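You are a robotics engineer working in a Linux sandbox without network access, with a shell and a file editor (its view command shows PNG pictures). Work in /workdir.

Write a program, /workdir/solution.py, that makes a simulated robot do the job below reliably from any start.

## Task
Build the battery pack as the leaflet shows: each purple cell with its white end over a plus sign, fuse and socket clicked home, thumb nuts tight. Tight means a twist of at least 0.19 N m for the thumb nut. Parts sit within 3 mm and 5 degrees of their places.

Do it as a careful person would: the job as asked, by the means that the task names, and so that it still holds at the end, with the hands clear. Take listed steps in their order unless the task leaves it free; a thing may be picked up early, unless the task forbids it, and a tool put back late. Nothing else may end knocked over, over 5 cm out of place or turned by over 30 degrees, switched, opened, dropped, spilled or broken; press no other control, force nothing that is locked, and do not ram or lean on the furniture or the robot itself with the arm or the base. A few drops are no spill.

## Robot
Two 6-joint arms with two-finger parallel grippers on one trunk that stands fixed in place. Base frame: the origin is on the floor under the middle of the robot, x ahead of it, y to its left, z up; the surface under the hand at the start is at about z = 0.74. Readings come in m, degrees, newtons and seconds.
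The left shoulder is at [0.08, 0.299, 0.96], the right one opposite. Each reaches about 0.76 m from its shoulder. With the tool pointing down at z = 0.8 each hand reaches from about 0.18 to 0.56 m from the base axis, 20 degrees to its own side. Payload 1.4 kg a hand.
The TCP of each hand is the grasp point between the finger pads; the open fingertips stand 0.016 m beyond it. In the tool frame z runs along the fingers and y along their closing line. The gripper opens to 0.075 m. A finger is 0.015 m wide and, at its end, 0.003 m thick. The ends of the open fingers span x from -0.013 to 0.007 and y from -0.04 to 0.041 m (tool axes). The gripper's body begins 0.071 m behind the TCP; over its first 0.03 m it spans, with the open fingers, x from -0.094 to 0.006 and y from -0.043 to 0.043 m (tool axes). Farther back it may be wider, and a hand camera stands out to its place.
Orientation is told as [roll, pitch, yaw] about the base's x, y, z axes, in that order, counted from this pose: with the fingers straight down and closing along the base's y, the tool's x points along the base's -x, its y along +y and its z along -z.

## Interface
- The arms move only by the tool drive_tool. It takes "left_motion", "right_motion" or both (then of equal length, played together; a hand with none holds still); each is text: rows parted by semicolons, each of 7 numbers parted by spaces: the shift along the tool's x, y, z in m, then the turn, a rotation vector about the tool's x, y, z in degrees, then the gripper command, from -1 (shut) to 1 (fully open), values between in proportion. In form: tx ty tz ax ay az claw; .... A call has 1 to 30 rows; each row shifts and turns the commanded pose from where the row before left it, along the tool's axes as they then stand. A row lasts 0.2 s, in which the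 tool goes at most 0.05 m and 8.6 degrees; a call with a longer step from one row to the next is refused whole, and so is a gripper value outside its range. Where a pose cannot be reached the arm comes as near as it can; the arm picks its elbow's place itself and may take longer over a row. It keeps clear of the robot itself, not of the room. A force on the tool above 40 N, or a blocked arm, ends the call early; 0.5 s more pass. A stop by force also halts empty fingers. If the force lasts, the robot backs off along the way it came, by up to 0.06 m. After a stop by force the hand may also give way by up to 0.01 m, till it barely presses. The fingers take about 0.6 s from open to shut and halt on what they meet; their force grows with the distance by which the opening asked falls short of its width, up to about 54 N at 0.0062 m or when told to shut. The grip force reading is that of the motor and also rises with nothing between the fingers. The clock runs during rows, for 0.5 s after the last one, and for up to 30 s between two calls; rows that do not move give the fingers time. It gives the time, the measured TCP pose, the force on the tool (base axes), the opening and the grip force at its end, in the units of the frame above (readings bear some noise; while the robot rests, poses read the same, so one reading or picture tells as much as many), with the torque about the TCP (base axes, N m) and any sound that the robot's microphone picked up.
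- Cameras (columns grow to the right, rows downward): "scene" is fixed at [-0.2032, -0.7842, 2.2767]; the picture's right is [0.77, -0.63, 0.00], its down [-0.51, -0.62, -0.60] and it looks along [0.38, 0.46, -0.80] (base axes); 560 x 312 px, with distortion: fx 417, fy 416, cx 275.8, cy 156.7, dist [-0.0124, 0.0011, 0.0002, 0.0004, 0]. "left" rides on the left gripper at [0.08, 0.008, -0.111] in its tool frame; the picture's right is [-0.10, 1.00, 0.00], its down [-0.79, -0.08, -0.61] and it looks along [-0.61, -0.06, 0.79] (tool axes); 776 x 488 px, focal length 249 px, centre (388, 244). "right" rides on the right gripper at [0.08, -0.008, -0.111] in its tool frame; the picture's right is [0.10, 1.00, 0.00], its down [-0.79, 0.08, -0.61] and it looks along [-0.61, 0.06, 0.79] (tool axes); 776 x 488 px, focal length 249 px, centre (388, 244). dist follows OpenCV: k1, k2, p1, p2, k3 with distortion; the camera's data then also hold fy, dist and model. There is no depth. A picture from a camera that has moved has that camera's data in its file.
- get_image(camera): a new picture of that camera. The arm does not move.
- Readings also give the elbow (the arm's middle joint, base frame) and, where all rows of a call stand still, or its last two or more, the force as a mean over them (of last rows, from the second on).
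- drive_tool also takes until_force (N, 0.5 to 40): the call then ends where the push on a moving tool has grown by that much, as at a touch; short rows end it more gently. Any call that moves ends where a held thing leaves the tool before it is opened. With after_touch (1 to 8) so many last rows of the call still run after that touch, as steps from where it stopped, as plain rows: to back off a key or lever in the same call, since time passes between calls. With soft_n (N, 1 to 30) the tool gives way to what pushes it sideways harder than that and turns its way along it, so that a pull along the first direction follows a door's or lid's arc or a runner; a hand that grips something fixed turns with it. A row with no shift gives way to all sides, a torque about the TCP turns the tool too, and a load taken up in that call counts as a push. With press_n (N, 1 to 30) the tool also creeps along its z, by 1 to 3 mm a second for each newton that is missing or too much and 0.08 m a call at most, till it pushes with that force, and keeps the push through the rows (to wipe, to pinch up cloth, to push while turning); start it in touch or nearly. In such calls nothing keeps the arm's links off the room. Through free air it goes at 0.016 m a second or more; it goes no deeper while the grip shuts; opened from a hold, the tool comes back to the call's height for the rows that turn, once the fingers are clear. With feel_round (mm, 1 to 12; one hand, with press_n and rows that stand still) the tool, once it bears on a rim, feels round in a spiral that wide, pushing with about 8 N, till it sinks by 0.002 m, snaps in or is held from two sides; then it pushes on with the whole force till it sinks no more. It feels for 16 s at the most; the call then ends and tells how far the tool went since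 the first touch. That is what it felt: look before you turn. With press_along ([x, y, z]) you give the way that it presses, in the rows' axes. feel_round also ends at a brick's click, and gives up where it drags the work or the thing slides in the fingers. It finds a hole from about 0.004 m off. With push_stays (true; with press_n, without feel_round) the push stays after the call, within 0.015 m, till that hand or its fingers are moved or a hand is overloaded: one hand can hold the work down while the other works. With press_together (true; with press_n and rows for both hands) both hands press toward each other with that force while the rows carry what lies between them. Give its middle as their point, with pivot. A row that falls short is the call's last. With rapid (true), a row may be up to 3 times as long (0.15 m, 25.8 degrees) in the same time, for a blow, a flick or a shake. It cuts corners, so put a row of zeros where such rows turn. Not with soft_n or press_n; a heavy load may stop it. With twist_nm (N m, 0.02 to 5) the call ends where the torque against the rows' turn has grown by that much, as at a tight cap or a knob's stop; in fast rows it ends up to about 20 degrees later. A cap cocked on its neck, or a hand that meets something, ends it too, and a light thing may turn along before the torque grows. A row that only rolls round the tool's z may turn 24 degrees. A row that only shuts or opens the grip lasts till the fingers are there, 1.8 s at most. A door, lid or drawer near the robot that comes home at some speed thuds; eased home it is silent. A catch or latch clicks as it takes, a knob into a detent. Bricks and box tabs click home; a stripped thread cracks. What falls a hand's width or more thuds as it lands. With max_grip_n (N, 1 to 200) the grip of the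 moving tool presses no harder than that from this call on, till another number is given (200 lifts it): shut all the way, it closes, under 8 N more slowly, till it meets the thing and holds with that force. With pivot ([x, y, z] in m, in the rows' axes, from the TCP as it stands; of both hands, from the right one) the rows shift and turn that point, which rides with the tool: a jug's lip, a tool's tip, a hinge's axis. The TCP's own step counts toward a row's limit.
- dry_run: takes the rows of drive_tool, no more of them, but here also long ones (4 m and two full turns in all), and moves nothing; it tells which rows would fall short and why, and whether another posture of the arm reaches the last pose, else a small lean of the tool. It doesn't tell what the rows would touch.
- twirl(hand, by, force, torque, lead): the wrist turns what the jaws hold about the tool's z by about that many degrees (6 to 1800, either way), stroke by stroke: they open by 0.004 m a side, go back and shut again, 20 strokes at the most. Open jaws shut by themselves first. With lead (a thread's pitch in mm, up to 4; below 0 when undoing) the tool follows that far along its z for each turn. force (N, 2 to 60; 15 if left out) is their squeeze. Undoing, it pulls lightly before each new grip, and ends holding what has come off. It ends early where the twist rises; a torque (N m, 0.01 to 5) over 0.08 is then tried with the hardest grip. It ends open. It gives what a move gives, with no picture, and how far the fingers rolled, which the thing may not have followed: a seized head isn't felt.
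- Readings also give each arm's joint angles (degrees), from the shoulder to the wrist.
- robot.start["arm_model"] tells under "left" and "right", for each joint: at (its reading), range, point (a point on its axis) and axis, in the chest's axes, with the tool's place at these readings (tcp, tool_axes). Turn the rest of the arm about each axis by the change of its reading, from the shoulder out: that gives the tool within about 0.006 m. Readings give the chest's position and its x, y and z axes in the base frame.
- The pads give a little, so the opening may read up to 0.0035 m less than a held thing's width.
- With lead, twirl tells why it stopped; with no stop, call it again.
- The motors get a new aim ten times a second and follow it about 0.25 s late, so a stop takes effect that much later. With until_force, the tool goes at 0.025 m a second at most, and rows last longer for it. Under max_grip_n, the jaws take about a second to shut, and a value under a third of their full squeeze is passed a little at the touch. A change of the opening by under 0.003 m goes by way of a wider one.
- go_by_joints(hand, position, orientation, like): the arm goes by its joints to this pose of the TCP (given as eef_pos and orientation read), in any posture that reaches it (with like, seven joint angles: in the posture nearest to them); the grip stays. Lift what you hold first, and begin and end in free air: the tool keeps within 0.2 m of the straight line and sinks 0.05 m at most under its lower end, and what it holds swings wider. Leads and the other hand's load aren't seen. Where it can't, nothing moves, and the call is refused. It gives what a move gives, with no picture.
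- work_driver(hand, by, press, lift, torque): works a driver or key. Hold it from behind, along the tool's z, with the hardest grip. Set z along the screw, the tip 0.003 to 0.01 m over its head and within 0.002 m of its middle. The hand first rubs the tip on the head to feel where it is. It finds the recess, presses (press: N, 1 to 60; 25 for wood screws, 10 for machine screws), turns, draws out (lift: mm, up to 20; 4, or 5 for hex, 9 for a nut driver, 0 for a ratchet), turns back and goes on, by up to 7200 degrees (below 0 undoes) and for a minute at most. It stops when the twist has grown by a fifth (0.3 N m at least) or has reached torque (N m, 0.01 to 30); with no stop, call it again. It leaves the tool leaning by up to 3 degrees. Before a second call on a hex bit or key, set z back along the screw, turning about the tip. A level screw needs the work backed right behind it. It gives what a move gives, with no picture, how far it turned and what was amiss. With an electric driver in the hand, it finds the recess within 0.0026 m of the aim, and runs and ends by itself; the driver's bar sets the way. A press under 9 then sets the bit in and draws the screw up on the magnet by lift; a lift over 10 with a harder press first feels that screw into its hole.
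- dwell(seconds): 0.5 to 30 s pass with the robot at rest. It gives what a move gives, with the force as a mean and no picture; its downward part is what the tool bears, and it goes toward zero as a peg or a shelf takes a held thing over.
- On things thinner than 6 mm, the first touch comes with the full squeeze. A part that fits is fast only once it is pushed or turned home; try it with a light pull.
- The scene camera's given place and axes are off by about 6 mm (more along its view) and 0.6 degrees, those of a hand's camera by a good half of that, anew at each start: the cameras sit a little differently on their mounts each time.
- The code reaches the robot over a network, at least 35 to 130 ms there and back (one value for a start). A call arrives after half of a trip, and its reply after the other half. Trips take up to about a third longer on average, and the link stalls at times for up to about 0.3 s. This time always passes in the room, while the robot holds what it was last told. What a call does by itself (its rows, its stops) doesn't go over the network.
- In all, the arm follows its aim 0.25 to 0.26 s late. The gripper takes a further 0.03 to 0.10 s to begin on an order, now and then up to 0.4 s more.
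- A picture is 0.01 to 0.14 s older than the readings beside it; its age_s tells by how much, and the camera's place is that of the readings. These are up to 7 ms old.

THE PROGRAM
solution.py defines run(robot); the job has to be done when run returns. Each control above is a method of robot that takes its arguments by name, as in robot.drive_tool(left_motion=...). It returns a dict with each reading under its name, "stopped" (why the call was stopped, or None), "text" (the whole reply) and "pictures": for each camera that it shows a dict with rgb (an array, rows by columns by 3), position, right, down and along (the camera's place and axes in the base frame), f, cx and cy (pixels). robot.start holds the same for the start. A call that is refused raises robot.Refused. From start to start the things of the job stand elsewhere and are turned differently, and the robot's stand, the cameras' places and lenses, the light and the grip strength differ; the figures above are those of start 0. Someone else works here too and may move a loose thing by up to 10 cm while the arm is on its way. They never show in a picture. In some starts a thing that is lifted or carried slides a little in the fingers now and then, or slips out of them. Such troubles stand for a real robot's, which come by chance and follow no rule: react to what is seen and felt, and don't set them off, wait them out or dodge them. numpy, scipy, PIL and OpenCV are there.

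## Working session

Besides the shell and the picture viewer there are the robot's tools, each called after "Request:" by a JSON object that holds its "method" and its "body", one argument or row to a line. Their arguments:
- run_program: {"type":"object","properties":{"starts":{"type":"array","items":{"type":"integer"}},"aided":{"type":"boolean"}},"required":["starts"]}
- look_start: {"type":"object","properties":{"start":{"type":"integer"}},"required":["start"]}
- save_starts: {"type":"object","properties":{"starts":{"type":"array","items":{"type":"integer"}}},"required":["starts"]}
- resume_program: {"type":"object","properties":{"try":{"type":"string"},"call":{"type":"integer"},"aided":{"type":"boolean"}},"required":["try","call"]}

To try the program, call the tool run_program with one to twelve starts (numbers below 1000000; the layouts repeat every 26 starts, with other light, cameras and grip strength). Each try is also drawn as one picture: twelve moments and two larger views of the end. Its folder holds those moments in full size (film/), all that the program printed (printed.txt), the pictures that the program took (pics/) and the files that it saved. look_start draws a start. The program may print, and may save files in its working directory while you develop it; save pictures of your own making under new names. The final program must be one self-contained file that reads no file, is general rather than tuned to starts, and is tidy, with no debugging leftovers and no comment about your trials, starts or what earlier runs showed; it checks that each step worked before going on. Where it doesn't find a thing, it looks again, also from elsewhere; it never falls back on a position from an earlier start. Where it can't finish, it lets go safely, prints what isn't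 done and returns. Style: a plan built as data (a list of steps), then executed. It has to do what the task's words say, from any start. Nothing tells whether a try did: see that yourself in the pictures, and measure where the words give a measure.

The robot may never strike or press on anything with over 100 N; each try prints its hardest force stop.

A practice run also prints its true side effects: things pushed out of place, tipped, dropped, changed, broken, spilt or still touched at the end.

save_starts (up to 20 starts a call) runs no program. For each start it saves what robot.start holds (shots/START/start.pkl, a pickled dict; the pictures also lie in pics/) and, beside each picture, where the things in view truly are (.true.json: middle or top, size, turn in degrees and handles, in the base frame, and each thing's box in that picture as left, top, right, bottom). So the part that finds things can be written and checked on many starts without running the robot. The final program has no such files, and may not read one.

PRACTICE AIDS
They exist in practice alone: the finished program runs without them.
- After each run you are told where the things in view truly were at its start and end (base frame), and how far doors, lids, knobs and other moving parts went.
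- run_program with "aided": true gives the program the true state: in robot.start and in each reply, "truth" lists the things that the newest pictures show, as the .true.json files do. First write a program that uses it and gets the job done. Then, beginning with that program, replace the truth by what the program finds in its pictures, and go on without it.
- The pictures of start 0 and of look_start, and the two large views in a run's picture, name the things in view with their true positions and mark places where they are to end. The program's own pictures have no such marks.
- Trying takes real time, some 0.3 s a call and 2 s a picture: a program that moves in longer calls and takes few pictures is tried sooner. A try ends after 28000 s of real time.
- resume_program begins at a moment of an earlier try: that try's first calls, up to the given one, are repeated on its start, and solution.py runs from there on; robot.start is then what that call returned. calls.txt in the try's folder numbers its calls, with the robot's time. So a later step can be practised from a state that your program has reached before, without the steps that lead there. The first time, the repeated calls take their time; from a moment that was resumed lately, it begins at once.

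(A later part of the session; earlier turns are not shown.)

```bash
cd /workdir/dev; cat src/k_handle.py
```

```text
from j_plan import *  # dev

# ---------------------------------------------------------------- taking and leaving things

# Where a thing is in the tool's frame, when it is looked at from near by or from high up.
CLOSE_SPOTS = ((60, 0, 10), (50, 0, 50), (30, 0, 100), (0, 0, 170))
HIGH_SPOTS = ((40, 0, 140), (20, 0, 200), (-20, 0, 280))
RESTING_LEVELS = (0, 9, 21, 33, 45)
FAINT_SCORE, FAIR_SCORE = 0.4, 0.5
# The share of its contrast that the housing keeps when it is seen through the lid.
VEIL = 0.3
HOVER = 30.0
RUN_UP = 16.0
DRAG = 40.0
GUARD_N = 22.0
PINCH_N = 14.0
DEPTH_DOUBT = 4.0
PITCH = 1.0
STROKE_GAP, STROKE_STEP = 44.0, 5
TURNING_N = 26.0
# The reading at which a nut counts as tight: 0.19 N m, the joints' friction, and a margin.
TIGHT_NM = 0.36


class Load:
    """A thing in a hand. `grasp` is the tool's pose in the thing's frame."""

    def __init__(self, arm, thing, grasp, width):
        self.arm, self.thing, self.grasp, self.taken, self.width = arm, thing, grasp, grasp, width
        self.known = stiffness(np.array([2, 2, 1.3]), 1, arm.tool[:3, :3].T) + stiffness(np.array([50, 0.4, 50]), 50)

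    @property
    def pose(self):
        return self.arm.tool @ inv(self.grasp)

    @property
    def corners(self):
        """The corners of the thing's bounding box, in the tool's frame."""
        return apply(inv(self.grasp), grid(*self.thing.kind.body.bounds.T))

    @property
    def points(self):
        skin = apply(inv(self.grasp), self.thing.kind.skin[:, :3])
        return np.vstack([np.c_[skin, np.zeros(len(skin))], hand_points(self.width)])

    @property
    def grasps(self):
        return Grasps(self.grasp[None], np.array([self.width]), np.zeros(1))

    @property
    def held(self):
        return max(self.width - 6, 0.8) < self.arm.gap < self.width + 1.8

    def check(self):
        if not self.held:
            raise Trouble("the %s is not in the fingers" % self.thing.kind.name)

    def measure(self, view, others):
        """Updates the grasp from a picture. The thing can slide and turn only between the pads.

        One picture tells little of depth and of that turn, so it needs a much better fit to be believed in these."""
        tool, shape = view.camera @ inv(self.arm.mount), self.thing.kind.shape
        tip, axes = shift(z=TIP - 4), np.kron(np.eye(2), tool[:3, :3])

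        def about_tip(information, at):
            return moved_to(axes @ information @ axes.T, (tool @ tip)[:3, 3], at[:3, 3])

        def attempt(degrees, doubt, slide):
            at = tool @ tip @ turn(Y, degrees) @ inv(tip) @ inv(self.grasp)
            pads = stiffness(np.array([4, 0.4, 4]), np.array([0.7, doubt, 0.7]))
            fit = Fit([view], shape, at, about_tip(pads, at), others, (6, 3.5, 2, 1.5), 400, slide, shaded=True)
            fit.score, change = quality(fit), difference(inv(tool) @ fit.pose, inv(self.grasp))
            fit.merit = fit.score - 0.1 * (doubt > 2) - 0.2 * abs(change[4]) - 0.005 * np.linalg.norm(change[:3])
            return fit

        fits = [attempt(0, 1, 0), attempt(0, 1, 9), attempt(0, 8, 0)]
        if max(fit.score for fit in fits) < 0.75 * self.arm.sharpness:
            fits += [attempt(degrees, 8, 12) for degrees in (-12, 12, -28, 28)]
        best = max(fits, key=lambda fit: fit.merit)
        before = self.grasp  # dev
        if best.score > 0.35:
            known = self.known if best in fits[:2] else stiffness(np.array([3, 0.4, 3]), np.array([0.7, 25, 0.7]))
            at, sight = tool @ inv(self.taken), np.r_[unit(best.pose[:3, 3] - view.camera[:3, 3]), 0, 0, 0]
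            seen = np.linalg.inv(np.linalg.inv(best.information + stiffness(30, 30)) + DEPTH_DOUBT ** 2 * np.outer(sight, sight))
            self.grasp = inv(nudged(at, np.linalg.solve(seen + about_tip(known, at), seen @ difference(best.pose, at)))) @ tool
            self.taken = self.taken if best in fits[:2] else self.grasp
        log("    held", np.round([f.score for f in fits], 2).tolist(), fits.index(best), best.count, *[difference(p, inv(before)) * [1, 1, 1, 57, 57, 57] for p in (inv(tool) @ best.pose, inv(self.grasp))], "gap", self.arm.gap)  # dev
        return best


class Searcher(Lookout):
    """Looks closely at things, and for those that aren't where they were."""

    def __init__(self, robot):
        super().__init__(robot)
        self.load, self.placed, self.searches = None, [], 0

    def sight_housing(self, arm):
        """A picture, placed by what it shows of the housing. Notes the arm's error as it now stands.

        Through the lid, the parts that are in the housing show better than the housing itself."""
        def fit_from(offset, shape, others, doubt, reaches):
            guess = shift(*offset) @ arm.error @ self.housing.pose
            prior = moved_to(stiffness(*doubt), arm.tool[:3, 3], guess[:3, 3])
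            return Fit([view], shape, guess, prior, others + held, reaches, 700 if shape is HOUSING else 900)

        view, thing = arm.look(), self.load and self.load.thing
        held, fits = [(thing.kind.shape, self.load.pose)] if thing else [], []
        if thing and thing.kind is LID:
            view.contrast = VEIL
            inside = [solid.moved(inv(self.housing.pose) @ part.pose) for part in self.placed for solid in part.kind.shape.solids]
            fits.append(fit_from((0, 0), Shape(HOUSING.solids + inside), [], (2.5, 0.5), (5, 3, 2, 1.5)))
        else:
            others = [(shape, arm.error @ at) for shape, at in self.scene.around(self.housing.place, 180, [self.housing, thing])]
            for offset in ((0, 0), (4, 0), (-4, 0), (0, 5), (0, -5)):
                fits.append(fit_from(offset, HOUSING, others, (3, 0.6), (7, 4, 2.5, 1.5)))
                if fits[-1].share > 0.6 * arm.sharpness:
                    break
        fit = max(fits, key=lambda fit: fit.share)
        if fit.support > 60 and fit.share > 0.4 * arm.sharpness:
            arm.error = fit.pose @ inv(self.housing.pose)
        log("    housing", fit.share, fit.count, len(fits), "err", difference(arm.error @ arm.tool, arm.tool) * [1, 1, 1, 57, 57, 57])  # dev
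        view.fit = fit; fit.pose = inv(arm.error) @ fit.pose  # dev
        view.camera, view.contrast = inv(arm.error) @ view.camera, 1.0
        return view

    def views_of(self, place, count, spots):
        """Pictures of a place from different sides, by the arm that is best placed."""
        offers = []
        for arm in self.arms:
            joints, cameras = self.scene.viewpoints(arm, place, spots)
            if len(joints):
                ways = cameras[:, :3, 3] - place
                costs = np.log(np.linalg.norm(ways, axis=1)) + 2.5 * np.maximum(0.72 - unit(ways)[:, 2], 0)
                offers.append((np.sort(costs)[:25].mean() - 0.02 * np.log(len(costs)) - 0.05 * (arm is self.working),
                               arm, joints, unit(ways), costs))
        if not offers:
            return []
        _, arm, joints, ways, costs = min(offers, key=lambda offer: offer[0])
        views = []
        for _ in range(2 * count):
            i = (costs + np.abs(joints - arm.joints).max(1) / 500).argmin()
            costs = costs + 0.8 * np.exp(-np.sum((ways - ways[i]) ** 2, 1) / 0.35)
            with contextlib.suppress(Blocked):
                self.go(arm, joints[i])
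                arm.error = np.eye(4)
                views.append(self.sight_housing(arm) if self.over_housing(place) else arm.look())
            if len(views) == count:
                break
        return views

    def over_housing(self, place):
        return self.housing.distance([[*place[:2], JIG_LIFT]])[0] < 0

    def match(self, thing, views, area, hints=()):
        """Takes for the thing's pose the one that fits the views best: a hint, or one anywhere in the area."""
        def options():
            yield from (Thing(thing.kind, at) for at in hints)
            overhead = Overhead(views, *area)
            yield from guesses(scene, overhead, thing.kind, 1, (0,) if thing.kind is LID else RESTING_LEVELS)

        scene = copy.copy(self.scene)
        scene.things = [other for other in scene.things if other is not thing]
        fits = [other for other in rate(scene, views, options(), 1) if not clash(other, scene.things)] if views else []
        best = max(fits, key=lambda other: other.score, default=Thing(thing.kind, thing.pose))
        log("  match", thing.kind.name, thing.score, "->", np.round([f.score for f in fits], 2).tolist(), difference(best.pose, thing.pose) * [1, 1, 1, 57, 57, 57])  # dev
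        [show("match %.2f" % best.score, v, best.place, 20 + 0.5 * thing.kind.size.max(), [(Edges(v, thing.kind.shape, best.pose, scene.around(best.place, 100), 300), best.pose)]) for v in best_views(views, best.place, 3)]  # dev
        if best.score > FAINT_SCORE:
            thing.pose = best.pose
        thing.score = best.score
        return best.score

    def close_views(self, thing):
        return self.views_of(thing.place, 3, np.add(CLOSE_SPOTS, np.multiply((-35, 0, 50), thing.kind.size.max() > 100)))

    def look_closely(self, thing, views=None):
        """Looks at a thing's place from near by. Gives how well the thing is seen there."""
        reach = 35 + thing.kind.size.max() / 2
        return self.match(thing, views or self.close_views(thing), (thing.place - reach, thing.place + reach), [thing.pose])

    def search(self, thing):
        """Looks for a thing round its last place, then over the whole bench."""
        if thing in self.scene.things:
            views = self.views_of(thing.place * [1, 1, 0], 5, HIGH_SPOTS)
            if self.match(thing, views, (thing.place - 220, thing.place + 220)) > FAINT_SCORE:
                if self.look_closely(thing) > FAIR_SCORE:
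                    return
            self.scene.things.remove(thing)
        self.searches += 1
        views = [view for arm in sorted(self.arms, key=lambda arm: arm is not self.working) for view in self.sweep(
            arm, NEAR_ROWS + FAR_ROWS, 70 * np.sin(2 * self.searches))]
        if self.match(thing, views, self.area) > FAINT_SCORE:
            self.scene.things.append(thing)
            if self.look_closely(thing) > FAINT_SCORE:
                return
            self.scene.things.remove(thing)
        raise Trouble("the %s is not to be found" % thing.kind.name)

    def make_sure(self, thing):
        """Finds out just how a thing lies, wherever it is."""
        before, score = thing.pose, thing.score > FAINT_SCORE and self.look_closely(thing)
        if score < (FAINT_SCORE if max(spread(before, thing.pose, thing.kind.body.corners)) < 7 else FAIR_SCORE):
            self.search(thing)
        thing.sure = True


class Handler(Searcher):
    """Takes things, leaves them, presses and screws them."""

    def hover(self, arm, tool, opening=None):
        """Comes down to a tool pose from wherever the arm is: with its load, or with its fingers that wide."""
        above = self.scene.raised(arm, arm.model.clip(arm.joints_for(tool)), tool[2, 3] + RUN_UP)
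        if self.load:
            self.go(arm, above, 0, self.load.points, [self.load.thing])
        else:
            self.go(arm, above, opening)
        arm.error = np.eye(4)
        if not arm.glide(tool):
            raise Trouble("the hand met something: %s" % arm.stopped)
        arm.learn_lag(0.8)

    @staticmethod
    def settle(arm, tool, points, within, up=Z):
        """Comes to a tool pose exactly. The joints stick, so each try comes down anew and mends the last one's miss."""
        for _ in range(2):
            if not (arm.glide(shift(*RUN_UP * up) @ tool, 12) and arm.glide(tool, until_force=GUARD_N)):
                raise Trouble("the hand met something: %s" % arm.stopped)
            arm.learn_lag(0.7)
            sideways, height = spread(arm.tool, tool, points)
            log("    settle", sideways, height)  # dev
            if sideways < within and height < 2.5 * within:
                break

    @staticmethod
    def back_off(arm, height=HOVER):
        arm.glide(shift(*height * away(arm.meant)) @ arm.meant)

    # ------------------------------------------------------------ taking

    def take(self, move):
        arm, thing, kind = move.arm, move.thing, move.thing.kind
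        tool = thing.pose @ move.turned @ move.grasp
        tips = grid((-5, 5), (-move.opening / 2, move.opening / 2), TIP)
        self.hover(arm, shift(*HOVER * away(tool)) @ tool, move.opening)
        view, thing.sure = arm.look(), False
        fit = locate(self.scene, thing, [view], 4, 4, False, 1.0, 0.4)
        change = difference(fit.pose, thing.pose)
        log("    hover", fit.score, fit.share, fit.count, change * [1, 1, 1, 57, 57, 57])  # dev
        show("hover %.2f" % fit.score, view, tool[:3, 3] + 12 * tool[:3, 2], 15 + 0.4 * kind.size.max(), [(fit.edges[0], fit.own[0])])  # dev
        faint = fit.score < FAINT_SCORE and fit.share < 0.55 * arm.sharpness * 0.7 ** min(thing.failures, 2)
        if faint or np.linalg.norm(change[:3]) > 10:
            thing.score = fit.score
            raise Trouble("the %s is not where it was" % kind.name)
        tool = same_way_round(kind, fit.pose, thing.pose) @ move.turned @ move.grasp
        self.settle(arm, shift(*14 * away(tool)) @ tool, tips, 0.25 * (move.opening - move.width) / 2, away(tool))
        arm.glide(tool, until_force=GUARD_N)
        log("    down", difference(arm.tool, tool) * [1, 1, 1, 57, 57, 57], arm.force)  # dev
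        if arm.tool[2, 3] - tool[2, 3] > 4:
            self.back_off(arm)
            raise Trouble("the fingers don't get round the %s" % kind.name)
        miss = (inv(tool) @ arm.tool)[:3, 3]
        if move.askew and kind in PLATES:
            arm.grip(0, max_grip_n=PINCH_N)
            log("    pinch", arm.gap)  # dev
            arm.glide(shift(z=14) @ tool, 5, until_force=GUARD_N)
            log("    pinch", arm.gap, arm.force)  # dev
        arm.grip(0, max_grip_n=200)
        log("    gap", arm.gap, "of", move.width)  # dev
        if not move.askew and arm.gap > move.width + 0.8:
            arm.grip(move.opening)
            arm.glide(shift(z=2.5) @ arm.meant)
            miss = (inv(tool) @ arm.tool)[:3, 3] / 2
            arm.grip(0)
            log("    again gap", arm.gap, "of", move.width, miss)  # dev
        self.load = Load(arm, thing, shift(*move.grasp[:3, [0, 2]] @ miss[[0, 2]]) @ move.grasp, move.width)
        if not (move.askew or self.load.held):
            self.let_go(move.opening)
            raise Trouble("the fingers did not get hold of the %s" % kind.name)
        self.back_off(arm)
        self.load.check()

    # ------------------------------------------------------------ leaving

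    def choose_release(self, station, costs=0.0):
        """The best of a station's poses to let the load go in, counting further costs; and how far to open there."""
        station.costs[0, :, 0] += costs
        station.check_best(0, 0)
        if station.least[0, 0] == np.inf:
            raise Trouble("the %s can't be set down as it is held" % self.load.thing.kind.name)
< truncated lines 290-306 >
..., load.points[:, :3])[:, 2].min()) @ arm.tool, 6, until_force=8)

    def put_away(self, planned=None):
        """Leaves the load at a spare place: the planned one if it can; at the worst where it was, or tipped as it is held."""
        def choose():
            station = Station(self.scene, [arm], load.grasps, poses, costs, LEAVING_MARGINS, [load.thing], leeway=0.7)
            return self.choose_release(station)[0]

        load, arm, kind = self.load, self.load.arm, self.load.thing.kind
        poses, costs = spare_places(self.scene, load.thing, load.pose[:3, 3] if planned is None else planned[:3, 3])
        tipped = turn(Z, np.resize(np.arange(-45, 46, 15), len(poses[:100]))) @ load.pose
        tipped[:, :2, 3], tipped[:, 2, 3] = poses[:100, :2, 3], -(tipped[:, 2, :3] @ kind.body.corners.T).min(1)
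        was_easy = lies_level(load.thing) and not self.over_housing(load.thing.place)
        poses = np.r_[poses, tipped, load.thing.pose @ kind.twins]
        costs = np.r_[costs, costs[:100] + 15, np.full(len(kind.twins), 8 if was_easy else 25)]
        if planned is not None:
            poses, costs = np.r_[poses, [planned]], np.r_[costs, -6]
        at = choose()
        for _ in range(2):
            self.hover(arm, shift(z=HOVER) @ at @ load.grasp)
            load.check()
            view = arm.look()
            fit = load.measure(view, self.scene.behind(load.thing, at[:3, 3], 100))
            show("spare %.2f" % fit.score, view, load.pose[:3, 3], 20 + 0.5 * kind.size.max(), [(fit.edges[0], fit.pose)])  # dev
            if max(spread(load.pose, shift(z=HOVER) @ at, kind.body.corners)) < 10:
                break
            at = choose()
        arm.glide(shift(z=-0.5) @ at @ load.grasp, 6, until_force=GUARD_N)
        self.let_go(min(load.width + 9, FULL_GAP))
        load.thing.pose = squared_up(kind, at)
        load.thing.sure = lies_level(load.thing)

    def measure_load(self, seat):
        """Looks at the load and the housing together. Gives the load's pose in the scene."""
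        load, arm = self.load, self.load.arm
        load.check()
        view = self.sight_housing(arm)
        fit = load.measure(view, self.scene.behind(load.thing, seat.place, 60 + seat.kind.size.max() / 2))
        show("load %.2f h%.2f" % (fit.score, view.fit.share), view, apply(inv(arm.error) @ arm.tool, (0, 0, 20)), 35 + 0.25 * seat.kind.size.max(), [(fit.edges[0], fit.pose), (view.fit.edges[0], view.fit.pose)])  # dev
        HOOKS["meas"](self, seat, fit, view)  # dev
        return inv(arm.error) @ load.pose

    def choose_way(self, seat, release):
        """The way in that suits the hand best, and has failed least."""
        load, costs = self.load, []
        for way in seat.ways:
            tools = seat.stops(release, way)[:-1] @ load.grasp
            room = self.scene.clearance(tools, hand_points(load.width), [load.thing]).min()
            costs.append(effort(self.scene, load.arm, tools).max() / 2 + 2 * max(1 - room, 0))
        costs[-1] = min(costs[-1], 10)
        log("    ways", np.round(costs, 1).tolist(), len(seat.failed))  # dev
        return seat.ways[np.argmin(np.add(costs, [seat.handicap(way) for way in seat.ways]))]

    def line_up(self, seat):
        """Brings the load to the start of a way in. Gives the way, the pose to let go in, and how far to open there."""
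        def target():
            return Target(self.scene, [arm], load.grasps, seat, [load.thing], 0.7)

        load, arm = self.load, self.load.arm
        release, opening = self.choose_release(target())
        way = self.choose_way(seat, release)
        within = 2.4 if len(way) > 2 else 1.0 + seat.kind.size.max() / 300
        self.hover(arm, seat.stops(release, way)[0] @ load.grasp)
        for attempt in range(4):
            now = self.measure_load(seat)
            apart = np.linalg.norm(difference(seat.options()[0], release) * [1, 1, 0, 30, 30, 30], axis=1)
            release, opening = self.choose_release(target(), np.minimum(apart, 1) + apart / 10)
            first = seat.stops(release, way)[0]
            miss = spread(now, first, seat.kind.body.corners)
            log("  line-up", miss[0], miss[1], "release", difference(release, seat.home(release)) * [1, 1, 1, 57, 57, 57], opening)  # dev
            if miss[0] < within * (1 + attempt / 3) and miss[1] < 4 or attempt == 3:
                return way, release, opening
            if miss[0] > 15:
                self.hover(arm, first @ load.grasp)
            else:
                self.settle(arm, arm.error @ first @ load.grasp, load.corners, within)

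    def wiggle(self, reach, degrees, depth=4.0):
        """Bears down lightly on what the load has met, and moves it round in widening loops."""
        load, arm = self.load, self.load.arm
        tool, middle = arm.meant, load.pose[:3, 3]
        tool[2, 3] = arm.tool[2, 3] - depth
        k = np.arange(56)
        size = np.minimum(1, np.minimum((k + 4) / 40, (55 - k) / 6))
        tools = [shift(*middle + reach * s * np.array([np.cos(a), np.sin(a), 0])) @ turn(Z, degrees * s * np.sin(0.43 * a))
                 @ shift(*-middle) @ tool for s, a in zip(size, k * np.pi / 4)]
        arm.glide(tool)
        arm.play(arm.model.clip(arm.joints_for(np.array(tools))))
        log("    wiggle", arm.tool[2, 3] - tool[2, 3] - depth, arm.force)  # dev

    def lower(self, at, step=11.0, give=4.0):
        """Lowers the load toward a pose in steps, but stops once it is held up. Gives by how much the hand stays above."""
        arm = self.load.arm
        tool = arm.error @ at @ self.load.grasp
        drop = arm.meant[2, 3] - tool[2, 3]
        for rest in np.linspace(drop, 0, int(max(drop, 0) / step) + 2)[1:]:
            free = arm.glide(shift(z=rest) @ tool, 5, until_force=GUARD_N)
            log("    down", rest, difference(arm.tool, shift(z=rest) @ tool) * [1, 1, 1, 57, 57, 57], arm.force)  # dev
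            if not free or arm.tool[2, 3] > tool[2, 3] + rest + give:
                break
        self.load.check()
        return arm.tool[2, 3] - tool[2, 3]

    def is_in(self, seat, release):
        """Whether a picture shows the load past all that could hold it up, or as low as it should be let go."""
        now, corners = self.measure_load(seat), seat.kind.body.corners
        rise, drop = ((apply(at, corners) - apply(seat.home(at), corners))[:, 2] for at in (now, release))
        log("  inserted", rise.max(), drop.max(), difference(now, release) * [1, 1, 1, 57, 57, 57])  # dev
        aside = spread(now, same_way_round(seat.kind, release, now), corners)[0]
        return (rise < np.maximum(seat.throat, drop.clip(0) + seat.jam - 1)).all() and aside < 5 + seat.kind.size.max() / 70

    def work_in(self, seat, stops, release):
        """Takes the lined-up load down its way, and wiggles it where it is held up. Tells whether it got in."""
        reaches = list(seat.wiggles)
        for left, stop in zip(range(len(stops))[::-1], stops):
            while self.lower(stop) > (6.5 if left else seat.jam) or not (left or self.is_in(seat, release)):
                if not reaches:
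                    return False
                reach = reaches.pop(0)
                self.wiggle(reach, min(reach * 90 / seat.kind.size.max(), 4))
        return True

    def feel_in(self, seat, stops, release):
        """Lets the lined-up load find its way in by touch, and pushes it home. Tells whether it got there."""
        arm, clicks = self.load.arm, self.load.arm.clicks
        self.lower(stops[-1], 4.0, 2.2)
        arm.bear_down(seat.push, feel_round=4)
        log("    felt", arm.clicks - clicks, arm.force)  # dev
        return self.is_in(seat, release) and not seat.snaps or seat.snaps and arm.clicks > clicks

    def insert(self, seat):
        """Brings the load into its seat and lets it go.

        The camera tells least along its line of sight, so a straight way that has failed is tried to either side on that."""
        arm = self.load.arm
        for _ in range(3):
            way, release, opening = self.line_up(seat)
            sight = unit(((arm.tool @ arm.mount)[:3, 3] - self.load.pose[:3, 3]) * [1, 1, 0])
            offset = (0, 3, -3)[seat.failed.count(way) % 3] * (way is seat.ways[-1])
            stops = shift(*sight * offset) @ seat.stops(release, way)
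            if offset:
                self.settle(arm, arm.error @ stops[0] @ self.load.grasp, self.load.corners, 1.0)
            if (self.feel_in if seat.push else self.work_in)(seat, stops[1:], release):
                shove = -seat.righting * release[:3, 2] @ seat.axes[:, 0]
                return self.let_go(opening, seat.axes @ (shove, 0, 0.35 * shove) if shove > 1 else None)
            seat.failed.append(way)
            self.back_off(arm, seat.entry)
        raise Trouble("the %s does not go in" % seat.name)

    # ------------------------------------------------------------ pressing and screwing

    def lay_fingers_on(self, thing, spot):
        """Lays the shut fingertips on a thing's top, above a spot in it. Gives the arm."""
        eye, tips = inv(thing.pose) @ shift(*spot + 100 * Z), fingertip_grasps()
        top = shift(*spot + Z * (100 - min(thing.kind.body.cast(eye[:3, 3], -eye[None, :3, 2])[0][0], 100)))
        cost, a, g = best_grasp(Station(self.scene, self.arms, tips, [top], [0], (0.1,), [thing], leeway=1.0))
        if cost == np.inf:
            raise Trouble("no finger gets at the %s" % thing.kind.name)
        arm, tool = self.arms[a], top @ tips.tools[g]
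        log("  touch", arm.side, cost, arm.joints_for(tool).round())  # dev
        self.hover(arm, shift(z=20) @ tool, 0)
        if self.over_housing(spot):
            self.sight_housing(arm)
        self.settle(arm, shift(z=8) @ arm.error @ tool, [TIP * Z], 1.0)
        arm.glide(arm.error @ tool, 4, until_force=GUARD_N)
        self.touched = arm.error @ tool  # dev
        return arm

    def press(self, thing, force):
        """Presses a part down: in its middle, or toward its higher end."""
        size = thing.kind.size
        spots = apply(thing.pose, np.outer((0, -0.27, 0.27), size * (size > 50) * (size == size.max())))
        arm = self.lay_fingers_on(thing, spots[(spots[:, 2] + (1, 0, 0)).argmax()])
        arm.bear_down(force)
        log("  pressed", difference(arm.tool, self.touched)[:3], arm.force)  # dev
        self.back_off(arm)

    def draw_in(self, thing):
        """Drags a thing that can't be taken toward the robot, under the fingertips."""
        inward = unit(min((arm.model.foot - thing.place for arm in self.arms), key=np.linalg.norm) * [1, 1, 0])
        slides = turn(Z, np.array([0, 30, -30, 55, -55]))[:, :3, :3] @ inward * DRAG
        rooms = self.scene.clearance([shift(*slide + 4 * Z) @ thing.pose for slide in slides], thing.kind.skin, [thing], 2)
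        arm = self.lay_fingers_on(thing, thing.place + 2 * inward)
        arm.bear_down(3, slides[rooms.argmax()])
        log("  dragged", rooms, difference(arm.tool, self.touched)[:3], arm.force)  # dev
        self.back_off(arm)
        thing.pose, thing.sure = shift(*slides[rooms.argmax()] / 2) @ thing.pose, False

    def best_stroke(self, nut):
        """The arm and the tool poses for the longest easy clockwise stroke round a nut."""
        offers = []
        for arm, forward in itertools.product(self.arms, range(0, 56, 5)):
            yaws = heading(nut.place - arm.model.foot) + np.arange(120, -121, -STROKE_STEP)
            tools = np.array([tool_pose(nut.place + 2.6 * Z, yaw, forward) @ shift(z=3.5 - TIP) for yaw in yaws])
            joints = arm.joints_for(tools)
            easy = (arm.model.slack(joints) > 6) & (arm.model.slack(arm.joints_for(shift(z=LIFT) @ tools)) > 0)
            easy[easy] = self.scene.clearance(shift(z=-4) @ tools[easy], hand_points(STROKE_GAP), [nut]) > 2
            for good, run in itertools.groupby(range(len(yaws)), easy.__getitem__):
                run = list(run)
                if good and len(run) > 6:
                    strain = np.maximum(35 - joints[run, 2].min(), 0)
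                    offers.append((STROKE_STEP * len(run) - 0.5 * forward - 2 * strain, arm, tools[run]))
        if not offers:
            raise Trouble("no hand can turn the nut")
        return max(offers, key=lambda offer: offer[0])[1:]

    @staticmethod
    def twist(arm, place):
        """The torque with which a nut at that place resists the hand."""
        return arm.moment[2] + np.cross(arm.tool[:3, 3] - place, arm.force)[2] / 1000

    def screw_down(self, nut, thread):
        """Runs a nut down stroke by stroke. Once it stops, it is drawn tight in small steps; gives the torque."""
        arm, tools = self.best_stroke(nut)
        self.hover(arm, shift(z=HOVER) @ tools[0], STROKE_GAP)
        fit = locate(self.scene, nut, [self.sight_housing(arm)], 1.5, 2, False, 1.0, 0.4)
        place = apply(arm.error, fit.pose[:3, 3] if fit.score > FAIR_SCORE else nut.place)
        log("  stroke", arm.side, len(tools), np.degrees(np.arccos(-tools[0, 2, 2])), fit.score, fit.pose[:3, 3] - nut.place)  # dev
        tools, turned, tightenings, torque = shift(*place - nut.place) @ tools, 0.0, 0, 0.0
        self.settle(arm, shift(z=12) @ tools[0], [TIP * Z], 1.5)
        arm.glide(tools[0], until_force=GUARD_N)
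        while turned < 360 * (thread / PITCH + 4) and tightenings < 4:
            stroke = shift(z=-min(turned / 360 * PITCH, thread)) @ tools
            joints = arm.joints_for(stroke)
            arm.grip(0, max_grip_n=TURNING_N + 8 * max(tightenings - 1, 0))
            if not 21 < arm.gap < 28:
                break
            if tightenings:
                torque = 0.0
                for step in joints[1:9]:
                    arm.follow(step, 15)
                    torque = max(torque, self.twist(arm, place))
                    log("    twist", self.twist(arm, place))  # dev
                    if torque > TIGHT_NM:
                        break
            else:
                arm.follow(joints, 40, twist_nm=0.15)
            snug = arm.stopped or self.twist(arm, place) > 0.2 or torque > 0.2
            reached = np.linalg.norm(joints - arm.joints, axis=1).argmin()
            turned, tightenings = turned + STROKE_STEP * reached, tightenings + 1 if snug else 0
            log("    turned", turned, arm.gap, self.twist(arm, place), difference(arm.tool, stroke[reached])[:3], arm.force)  # dev
            arm.grip(STROKE_GAP)
            if torque > TIGHT_NM:
                break
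            if arm.astray:
                arm.get_bearings()
            arm.follow(joints[reached::-1], 40)
            arm.learn_lag(0.7)
            if np.linalg.norm(arm.tool[:3, 3] - stroke[0, :3, 3]) > 3:
                arm.follow(joints[0])
        arm.grip(STROKE_GAP, max_grip_n=200)
        self.back_off(arm)
        nut.pose = shift(z=-min(turned / 360 * PITCH, thread)) @ nut.pose
        return torque
```

```bash
cd /workdir/dev; sed -n 283,310p src/k_handle.py; cat src/l_job.py; cat src/h_find.py
```

```text
    def choose_release(self, station, costs=0.0):
        """The best of a station's poses to let the load go in, counting further costs; and how far to open there."""
        station.costs[0, :, 0] += costs
        station.check_best(0, 0)
        if station.least[0, 0] == np.inf:
            raise Trouble("the %s can't be set down as it is held" % self.load.thing.kind.name)
        p = station.costs[0, :, 0].argmin()
        return station.poses[p], station.checked[p, 0]

    def let_go(self, opening, aside=None):
        """Opens the fingers, moves them aside if told to, and lifts them."""
        load, self.load = self.load, None
        load.thing.pose = inv(load.arm.error) @ load.pose
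        load.arm.grip(opening)
        if aside is not None:
            load.arm.glide(shift(*aside) @ load.arm.meant, 3, until_force=GUARD_N)
        self.back_off(load.arm)

    def touch_down(self):
        """Lowers the load, if it is still held, till it meets what is under it."""
        load, arm = self.load, self.load.arm
        if arm.gap > 0.8:
            arm.glide(shift(z=-apply(arm.tool, load.points[:, :3])[:, 2].min()) @ arm.tool, 6, until_force=8)

    def put_away(self, planned=None):
        """Leaves the load at a spare place: the planned one if it can; at the worst where it was, or tipped as it is held."""
        def choose():
from k_handle import *  # dev

# ---------------------------------------------------------------- the job

TRIES = 12
Step = collections.namedtuple("Step", "name action subject")


def leaflet_seats(housing, plus_sides):
    """The leaflet's steps, as the seats to fill in their order."""
    seat = functools.partial(Seat, housing)

    def plate_seat(kind, side, leans, pivot, righting):
        """A plate goes in with one end first, is drawn to the end wall, and then to its side wall."""
        way = np.multiply(((-6, -8, 46, -4.5, 0), (-6, -8, 30.5, -4.5, 0), (-6, 7, 30.5, -4.5, 0), (-6, 5, 14, 0, 0),
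                           (4.5, 3, 14, 0, 0), (3, 2, 5, 0, 0), (1, 1, 0, 0, 0)), (side, 1, 1, 1, 1)).tolist()
        return seat(kind.name, kind, (36.4 * side, 40.45, 23.6), 0, 27, 8, grid(0, (0, 2, 4)), leans, pivot, [way],
                    righting=righting)

    def cell_seat(i):
        """A cell goes in with either end first, is drawn to the plate there, and then laid level."""
        way = ((-5, 0, 44, 0, 12), (-5, 0, 31, 0, 12), (4, 0, 31, 0, 12), (4, 0, 25, 0, 2), (2.5, 0, 17, 0, 0), (0.5, 0, 0, 0, 0))
        drops = np.vstack([grid(0, (2, 4, 6, 8, 10)), grid((-2, 2), (5, 8)), grid((-4, 4), 8.5)])
        return seat("cell %d" % (i + 1), CELL, (0, CELL_YS[i], 16.8), 90 - 90 * plus_sides[i], 32, 23, drops,
                    ways=[np.multiply(way, (side, 1, 1, 1, side)).tolist() for side in (1, -1)])

    return [
        plate_seat(BLUE_PLATE, 1, (0, 3, 6, 9, 12), (-2.6, 0, -16), 50),
        plate_seat(RED_PLATE, -1, (0, 2.5, 5), (-2.6, 0, 6), 0),
        *map(cell_seat, (0, 7, 1, 6, 2, 5, 3, 4)),
        seat("bar", BAR, (0, 42.2, 33.4), 0, 15, 6.5, grid(0, (0, 2)), (0, 3, 6, 9), (0, 0, -6.9)),
        seat("fuse", FUSE, (-22.2, -74.4, 25), 0, 11, 6, grid(0, (0, 2, 4, 6)), (0, 3, 6), (0, 0, -10), push=25, snaps=True),
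        seat("socket", SOCKET, (-30.8, -103.75, 23.5), 0, 22, 8, grid(0, (0, 3, 6)), (0, 3), push=25, snaps=True),
        seat("board", BOARD, (18, -94.45, 29.5), 0, 10, 4.5, grid(0, (0, 2)), push=4),
        seat("lid", LID, (0, 0, 49), 0, 17, 6.5, grid(0, (0, 2)), (0, 3, 6, 9), (-27, 0, -6.5), jam=12, wiggles=(4.5, 6.5, 8)),
        *(seat("thumb nut %d" % (i + 1), NUT, (*stud, 59.3), 0, 8, 4, push=6, thread=6.1)
          for i, stud in enumerate(STUDS[[0, 3, 1, 2]]))]


class Assembler(Handler):
    """Carries out the steps of the plan, checks each, and mends what went wrong."""

    def __init__(self, robot):
        super().__init__(robot)
        self.current, self.heard = None, 0

    @property
    def clicks(self):
        """The clicks since a part was last taken."""
        return sum(arm.clicks for arm in self.arms) - self.heard

    def loose(self):
        return [thing for thing in self.scene.things if thing.kind.holds and thing not in self.placed]

    def in_the_way(self, thing, reach):
        """The loose things within reach of a thing, the nearest first."""
        gaps = [(thing.distance(apply(other.pose, other.kind.skin[:, :3])).min(), other)
                for other in self.loose() if other is not thing]
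        return [other for gap, other in sorted(gaps, key=lambda pair: pair[0]) if gap < reach]

    def next_move(self, seat):
        """The next move toward filling a seat; it may be one that clears something away. None: look first."""
        things = sorted((thing for thing in self.loose() if thing.kind is seat.kind), key=lambda thing: (
            thing is not self.current, lies_level(thing), np.linalg.norm(thing.place - seat.place)))
        if not things or not things[0].sure:
            self.make_sure(things[0] if things else Thing(seat.kind, seat.pose))
            return None
        things = things[:4 if things[0] is not self.current and lies_level(things[0]) else 1]
        blockers = [other for other in self.in_the_way(things[0], 2.5) if other.place[2] > things[0].place[2] + 4
                    and np.linalg.norm(tipped_by(other.kind, other.pose, other.kind.rests[0])) > 0.08]
        if not blockers:
            try:
                return plan_move(self.scene, self.arms, things, seat)
            except Crowded:
                blockers = self.in_the_way(things[0], 45)
        for blocker in blockers:
            with contextlib.suppress(Trouble):
                return plan_move(self.scene, self.arms, [blocker])
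        self.current, things[0].sure = things[0], False
        if things[0].failures % 2:
            self.draw_in(things[0])
        raise Trouble("the %s can't be reached" % seat.kind.name)

    def fetch(self, seat):
        """Gets a part for the seat into a hand, in a grasp with which it can be put in; unless it lies there already."""
        for _ in range(12):
            thing = self.current
            if thing and thing.kind is seat.kind and thing.sure and thing.failures % 2 and seat.holds(thing.pose):
                return thing
            move = self.next_move(seat)
            if move and not move.thing.sure:
                self.make_sure(move.thing)
            elif move:
                self.current, self.heard = move.thing, self.heard + self.clicks
                self.take(move)
                if move.spare is None:
                    return move.thing
                self.put_away(move.spare)
        raise Trouble("no grasp takes the %s to its place" % seat.kind.name)

    def is_seated(self, seat, thing):
        """Looks whether a part sits in its seat: from where the hand is and, in doubt, from several sides."""
        def seen_in_seat(views):
            thing.pose = seat.home(left)
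            fit = locate(self.scene, thing, views, 1.2, 2, seat.kind in (CELL, SOCKET), 4, 4)
            [show("seat %.2f" % fit.score, view, seat.place, 25 + 0.45 * seat.kind.size.max(), [(e, o)]) for view, e, o in zip(views, fit.edges, fit.own)]  # dev
            log("  seat", fit.score, fit.share, "miss", *seat.miss(fit.pose), difference(fit.pose, seat.home(fit.pose)) * [1, 1, 1, 57, 57, 57])  # dev
            thing.pose, thing.score = fit.pose, fit.score
            return fit.score * seat.holds(fit.pose)

        left = thing.pose
        if seen_in_seat([self.sight_housing(self.working)]) > FAIR_SCORE + 0.05:
            return True
        views = self.close_views(thing)
        score, seated = seen_in_seat(views), thing.pose
        if score > FAIR_SCORE + 0.05:
            return True
        thing.pose = left
        thing.sure = self.look_closely(thing, views) > FAIR_SCORE
        log("  seat", thing.score, "miss", *seat.miss(thing.pose), difference(thing.pose, seat.home(thing.pose)) * [1, 1, 1, 57, 57, 57])  # dev
        if score > max(thing.score - 0.08, 0.3):
            thing.pose, thing.score = seated, max(score, FAINT_SCORE + 0.01)
        return seat.holds(thing.pose) and thing.score > FAINT_SCORE

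    def bed_in(self, seat, thing):
        """Checks a part that has been left in its seat; presses it if it stands proud or has not clicked home."""
        for force in (25, 38, None) if seat.snaps else (10, 20, None):
            seated = self.is_seated(seat, thing)
            if self.clicks and (seated or thing.score < FAIR_SCORE) if seat.snaps else seated:
                return
            sideways, height = seat.miss(thing.pose)
            if not force or thing.score < FAINT_SCORE or sideways > 7 or height > seat.entry / 2 + 2:
                raise Trouble("the %s does not sit in its place" % seat.name)
            self.press(thing, force)

    def tighten(self, seat, nut):
        """Screws a nut down till it is tight, and checks that it has come down on the lid."""
        nut.pose, down = seat.pose, copy.copy(seat)
        down.pose = shift(z=-seat.thread) @ seat.pose
        for _ in range(3):
            torque = self.screw_down(nut, nut.place[2] - down.pose[2, 3])
            if self.is_seated(down, nut) and torque > TIGHT_NM:
                return
            if down.miss(nut.pose)[0] > 5.5 or nut.score < FAINT_SCORE:
                raise Trouble("the %s has come off its stud" % seat.name)
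        raise Stuck("the %s does not get tight" % seat.name)

    def recover(self):
        """After a trouble: puts away what the hand still holds, or notes where it fell."""
        if self.current:
            self.current.failures += 1
        if self.load and self.load.arm.gap > 0.8:
            try:
                self.back_off(self.load.arm)
                self.put_away()
            except (Trouble, ValueError):
                log("PUT AWAY", __import__("traceback").format_exc())  # dev
                self.touch_down()
        if self.load:
            thing = self.load.thing
            self.let_go(min(self.load.arm.gap + 9, FULL_GAP))
            thing.pose, thing.score, thing.sure = pose(thing.place * [1, 1, 0]) @ thing.kind.rests[0], 0.0, False

    def persist(self, name, action, tries):
        """Tries an action till it works. Tells whether it did."""
        self.current = None
        for _ in range(tries):
            try:
                action()
                return True
            except (Trouble, ValueError) as trouble:
                print("%s: %s" % (name, trouble))
                log("TROUBLE", trouble if isinstance(trouble, Trouble) else __import__("traceback").format_exc())  # dev
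                self.recover()
        return False

    def shut_in(self, seats):
        """The parts behind the housing that would be hard to reach once their turn has come."""
        def cost(thing, others):
            scene = copy.copy(self.scene)
            scene.things = scene.things + others
            return best_grasp(Source(scene, self.arms, thing))[0]

        for thing in self.loose():
            if thing.place[0] > self.housing.place[0] and self.housing.distance([thing.place])[0] < 130:
                earlier = itertools.takewhile(lambda seat: seat.kind is not thing.kind, seats)
                log("  behind", thing.kind.name, thing.place, cost(thing, []), cost(thing, [Thing(s.kind, s.pose) for s in itertools.takewhile(lambda seat: seat.kind is not thing.kind, seats)]))  # dev
                if cost(thing, [Thing(seat.kind, seat.pose) for seat in earlier]) > cost(thing, []) + REGRASP_COST:
                    yield thing

    def bring_near(self, thing):
        """A step: moves a part to an easier place. If that fails, the part's own step is left to cope."""
        def action():
            self.current = thing
            if not thing.sure:
                self.make_sure(thing)
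            move = plan_move(self.scene, self.arms, [thing])
            self.take(move)
            self.put_away(move.spare)

        self.persist("far " + thing.kind.name, action, 3)

    def fill(self, seat):
        """A step: puts a part in its seat."""
        def action():
            thing = self.fetch(seat)
            if self.load:
                self.insert(seat)
            self.bed_in(seat, thing)
            if seat.thread:
                self.tighten(seat, thing)
            else:
                thing.pose = seat.home(thing.pose)
            self.placed.append(thing)

        if not self.persist(seat.name, action, TRIES):
            raise Stuck("the %s could not be put in" % seat.name)


def build_plan(assembler, plus_sides):
    seats = leaflet_seats(assembler.housing.pose, plus_sides)
    return ([Step("far " + thing.kind.name, assembler.bring_near, thing) for thing in assembler.shut_in(seats)]
            + [Step(seat.name, assembler.fill, seat) for seat in seats])


def run(robot):
    assembler, plan = Assembler(robot), None
    try:
        plan = build_plan(assembler, assembler.survey())
        while plan:
            plan[0].action(plan[0].subject)
            plan.pop(0)
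        print("The battery pack is built.")
    except (Trouble, Stuck, ValueError) as reason:
        print("Stopped, as %s. Not done: %s." % (reason, ", ".join(step.name for step in plan) if plan else "all steps"))
    with contextlib.suppress(Trouble, ValueError):
        assembler.recover()
        assembler.park()
from g_scene import *  # dev

# ---------------------------------------------------------------- finding things


def quality(fit):
    return np.sqrt(fit.share * fit.agreement) * min(1.0, fit.count / 40)


def best_views(views, place, count):
    """Views that show a place from near by, and from different sides."""
    views = [view for view in views if view.tints_at(place) != UNSEEN]
    ways = np.array([view.camera[:3, 3] - place for view in views]).reshape(-1, 3)
    cost = np.log(np.linalg.norm(ways, axis=1)) + 1.5 * np.maximum(0.75 - unit(ways)[:, 2], 0)
    chosen = []
    while len(chosen) < min(count, len(views)):
        chosen.append(cost.argmin())
        cost += 0.5 * np.exp(-np.sum((unit(ways) - unit(ways[chosen[-1]])) ** 2, 1) / 0.2)
        cost[chosen[-1]] = np.inf
    return [views[i] for i in chosen]


def tipped_by(kind, at, rest):
    """The turn, as a rotation vector, that would bring the thing to lie in that way."""
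    ups = (at @ kind.twins)[:, :3, :3] @ rest[2, :3]
    up = ups[ups[:, 2].argmax()]
    return unit(np.cross(up, Z) + 1e-9 * X) * np.arccos(np.clip(up[2], -1, 1))


def lies_level(thing):
    return min(np.linalg.norm(tipped_by(thing.kind, thing.pose, rest)) for rest in thing.kind.all_rests) < 0.05


def squared_up(kind, at):
    """The pose with a round thing's free turn taken out, and made level if it nearly is."""
    if kind.spin is not None:
        options = at @ turn(kind.spin, np.arange(0, 360, 0.5))
        at = options[(20 * options[:, 2, 2] + options[:, 0, 0] + 20 * options[:, 2, 0] * (kind is NUT)).argmax()]
    tip = min((tipped_by(kind, at, rest) for rest in kind.all_rests), key=np.linalg.norm)
    return nudged(at, np.r_[0, 0, 0, tip]) if np.linalg.norm(tip) * kind.size.max() < 2.2 else at


def locate(scene, thing, views, mm=8.0, degrees=8.0, doubt=True, rise=4.0, lean=None):
    """The best fit of a thing near its pose. In doubt, it may also be tipped, or turned so that it looks alike.

    The fit's score also asks that the thing rests on something, and favours its usual way of lying."""
    kind = thing.kind
    others = scene.behind(thing, thing.place, 40 + kind.size.max() / 2)
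    lean = lean or (degrees if kind.holds else 0.3)
    prior = stiffness(np.array([mm, mm, rise if kind.holds else 1.5]), np.array([lean, lean, degrees]))

    def attempt(at):
        fit = Fit(views, kind.shape, at, prior, others, (4.5, 3, 1.5), 160 if len(views) > 2 else 300, 1.6 * mm)
        skin = apply(fit.pose, kind.skin[:, :3])
        gap = min([skin[:, 2].min()] + [other.distance(skin).min() for other in scene.things if other is not thing])
        fit.score = quality(fit) / (1 + (max(gap - 3, -2.5 - gap, 0) / 7) ** 2)
        fit.score *= 1 if np.linalg.norm(tipped_by(kind, fit.pose, kind.rests[0])) < 1 else 0.9
        fit.score *= 0.75 if scene.is_tall(fit.pose[:3, 3]) and kind.tint in (BLACK, DARK) else 1
        return fit

    def merit(fit):
        return fit.score + 7 * np.mean([view.marking(kind.shape, at, others) for view, at in zip(views, fit.own)])

    best = attempt(thing.pose)
    if doubt and best.score > 0.15:
        if best.score < 0.7 and kind in (SOCKET, FUSE):
            turned = [shift(*thing.place) @ turn(Z, yaw) @ shift(*-thing.place) @ thing.pose for yaw in range(30, 180, 30)]
            best = max([best, *map(attempt, turned)], key=lambda fit: fit.score)
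        fits = [best] + [attempt(best.pose @ other) for other in kind.likenesses[1:]]
        note("    alike", kind.name, np.round([(fit.score, merit(fit)) for fit in fits], 2).tolist())  # dev
        best = max(fits, key=merit)
        if 0.3 < best.score < 0.6 and kind.size.max() < 100:
            tipped = [attempt(nudged(best.pose, np.r_[0, 0, 2, 0.3 * axis])) for axis in (X, -X, Y, -Y)]
            best = max([best] + tipped, key=merit)
    best.pose = squared_up(kind, best.pose)
    return best


def clash(thing, others):
    """Whether one of the others, of the same colour, is where the thing would be."""
    kind = thing.kind
    core = apply(thing.pose, np.outer((0, -0.3, 0.3), kind.size * (kind.size == kind.size.max())) + 2 * Z)
    return any(other.kind.tint == kind.tint and bool(other.kind.holds) == bool(kind.holds)
               and other.distance(core).min() < 0.5 for other in others)


def guesses(scene, overhead, kind, count, levels=(0,)):
    """Things of a kind as the overhead maps suggest them, the likeliest first.

    Levels above zero are heights on the housing at which a thing may have come to lie."""
    small, rated = kind.size.max() < 100, []
    for (k, rest), level in itertools.product(enumerate(kind.rests), levels):
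        pattern = [(weight, tints, height + level, points) for weight, tints, height, points in kind.pattern(rest)]
        for match, at in overhead.search(pattern, np.arange(0, 360, 8 if small else 3), count + (15 if small else 80), 16):
            under = [thing.kind for thing in scene.things
                     if thing.kind in (MAT, TRAY, CASE) and thing.distance(at[None, :3, 3] + 3 * Z)[0] < 6]
            if match > 0.3 and scene.on_bench(at[:3, 3]) and (not level or CASE in under):
                mistakable = kind.tint in (BLACK, DARK) and bool(under)
                rated.append((match - 0.25 * (k > 0) - 0.3 * mistakable - 0.3 * scene.is_tall(at[:3, 3]),
                              shift(z=level or scene.ground(at[:3, 3])) @ at @ rest))
    return [Thing(kind, at) for _, at in sorted(rated, key=lambda entry: -entry[0])]


def plain_score(kind):
    """The score from which a thing is plainly there."""
    return 0.7 if kind.size.max() < 100 else 0.55


def rate(scene, views, things, count):
    """Fits guessed things to the views, till `count` of them are plainly there. Gives those that it has fitted."""
    scored, plain = [], []
    for thing in things:
        best = best_views(views, thing.place, 5)
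        if best and not clash(thing, scene.things + plain):
            fit = locate(scene, thing, best)
            thing.pose, thing.score = fit.pose, fit.score
            scored.append(thing)
            note("  ", thing.kind.name, fit.share, fit.agreement, fit.score, fit.count, fit.pose[:3, 3].round())  # dev
            if fit.score > plain_score(thing.kind) and not clash(thing, plain):
                plain.append(thing)
            if len(plain) == count or len(scored) == 2 * count + 5:
                break
    return scored


def find(scene, overhead, wanted):
    """Adds to the scene what it lacks and the overhead maps show; `wanted` tells how many there are of each kind."""
    def lacking(kind):
        return wanted[kind] - sum(thing.kind is kind for thing in scene.things)

    scored = [thing for kind in filter(lacking, wanted)
              for thing in rate(scene, overhead.views, guesses(scene, overhead, kind, wanted[kind]), lacking(kind))]
    for thing in sorted(scored, key=lambda thing: -thing.score):
        if thing.score > 0.38 and lacking(thing.kind) and not clash(thing, scene.things):
            thing.sure = thing.score > 0.75 and thing.kind not in (FUSE, SOCKET, BOARD)
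            scene.things.append(thing)
```

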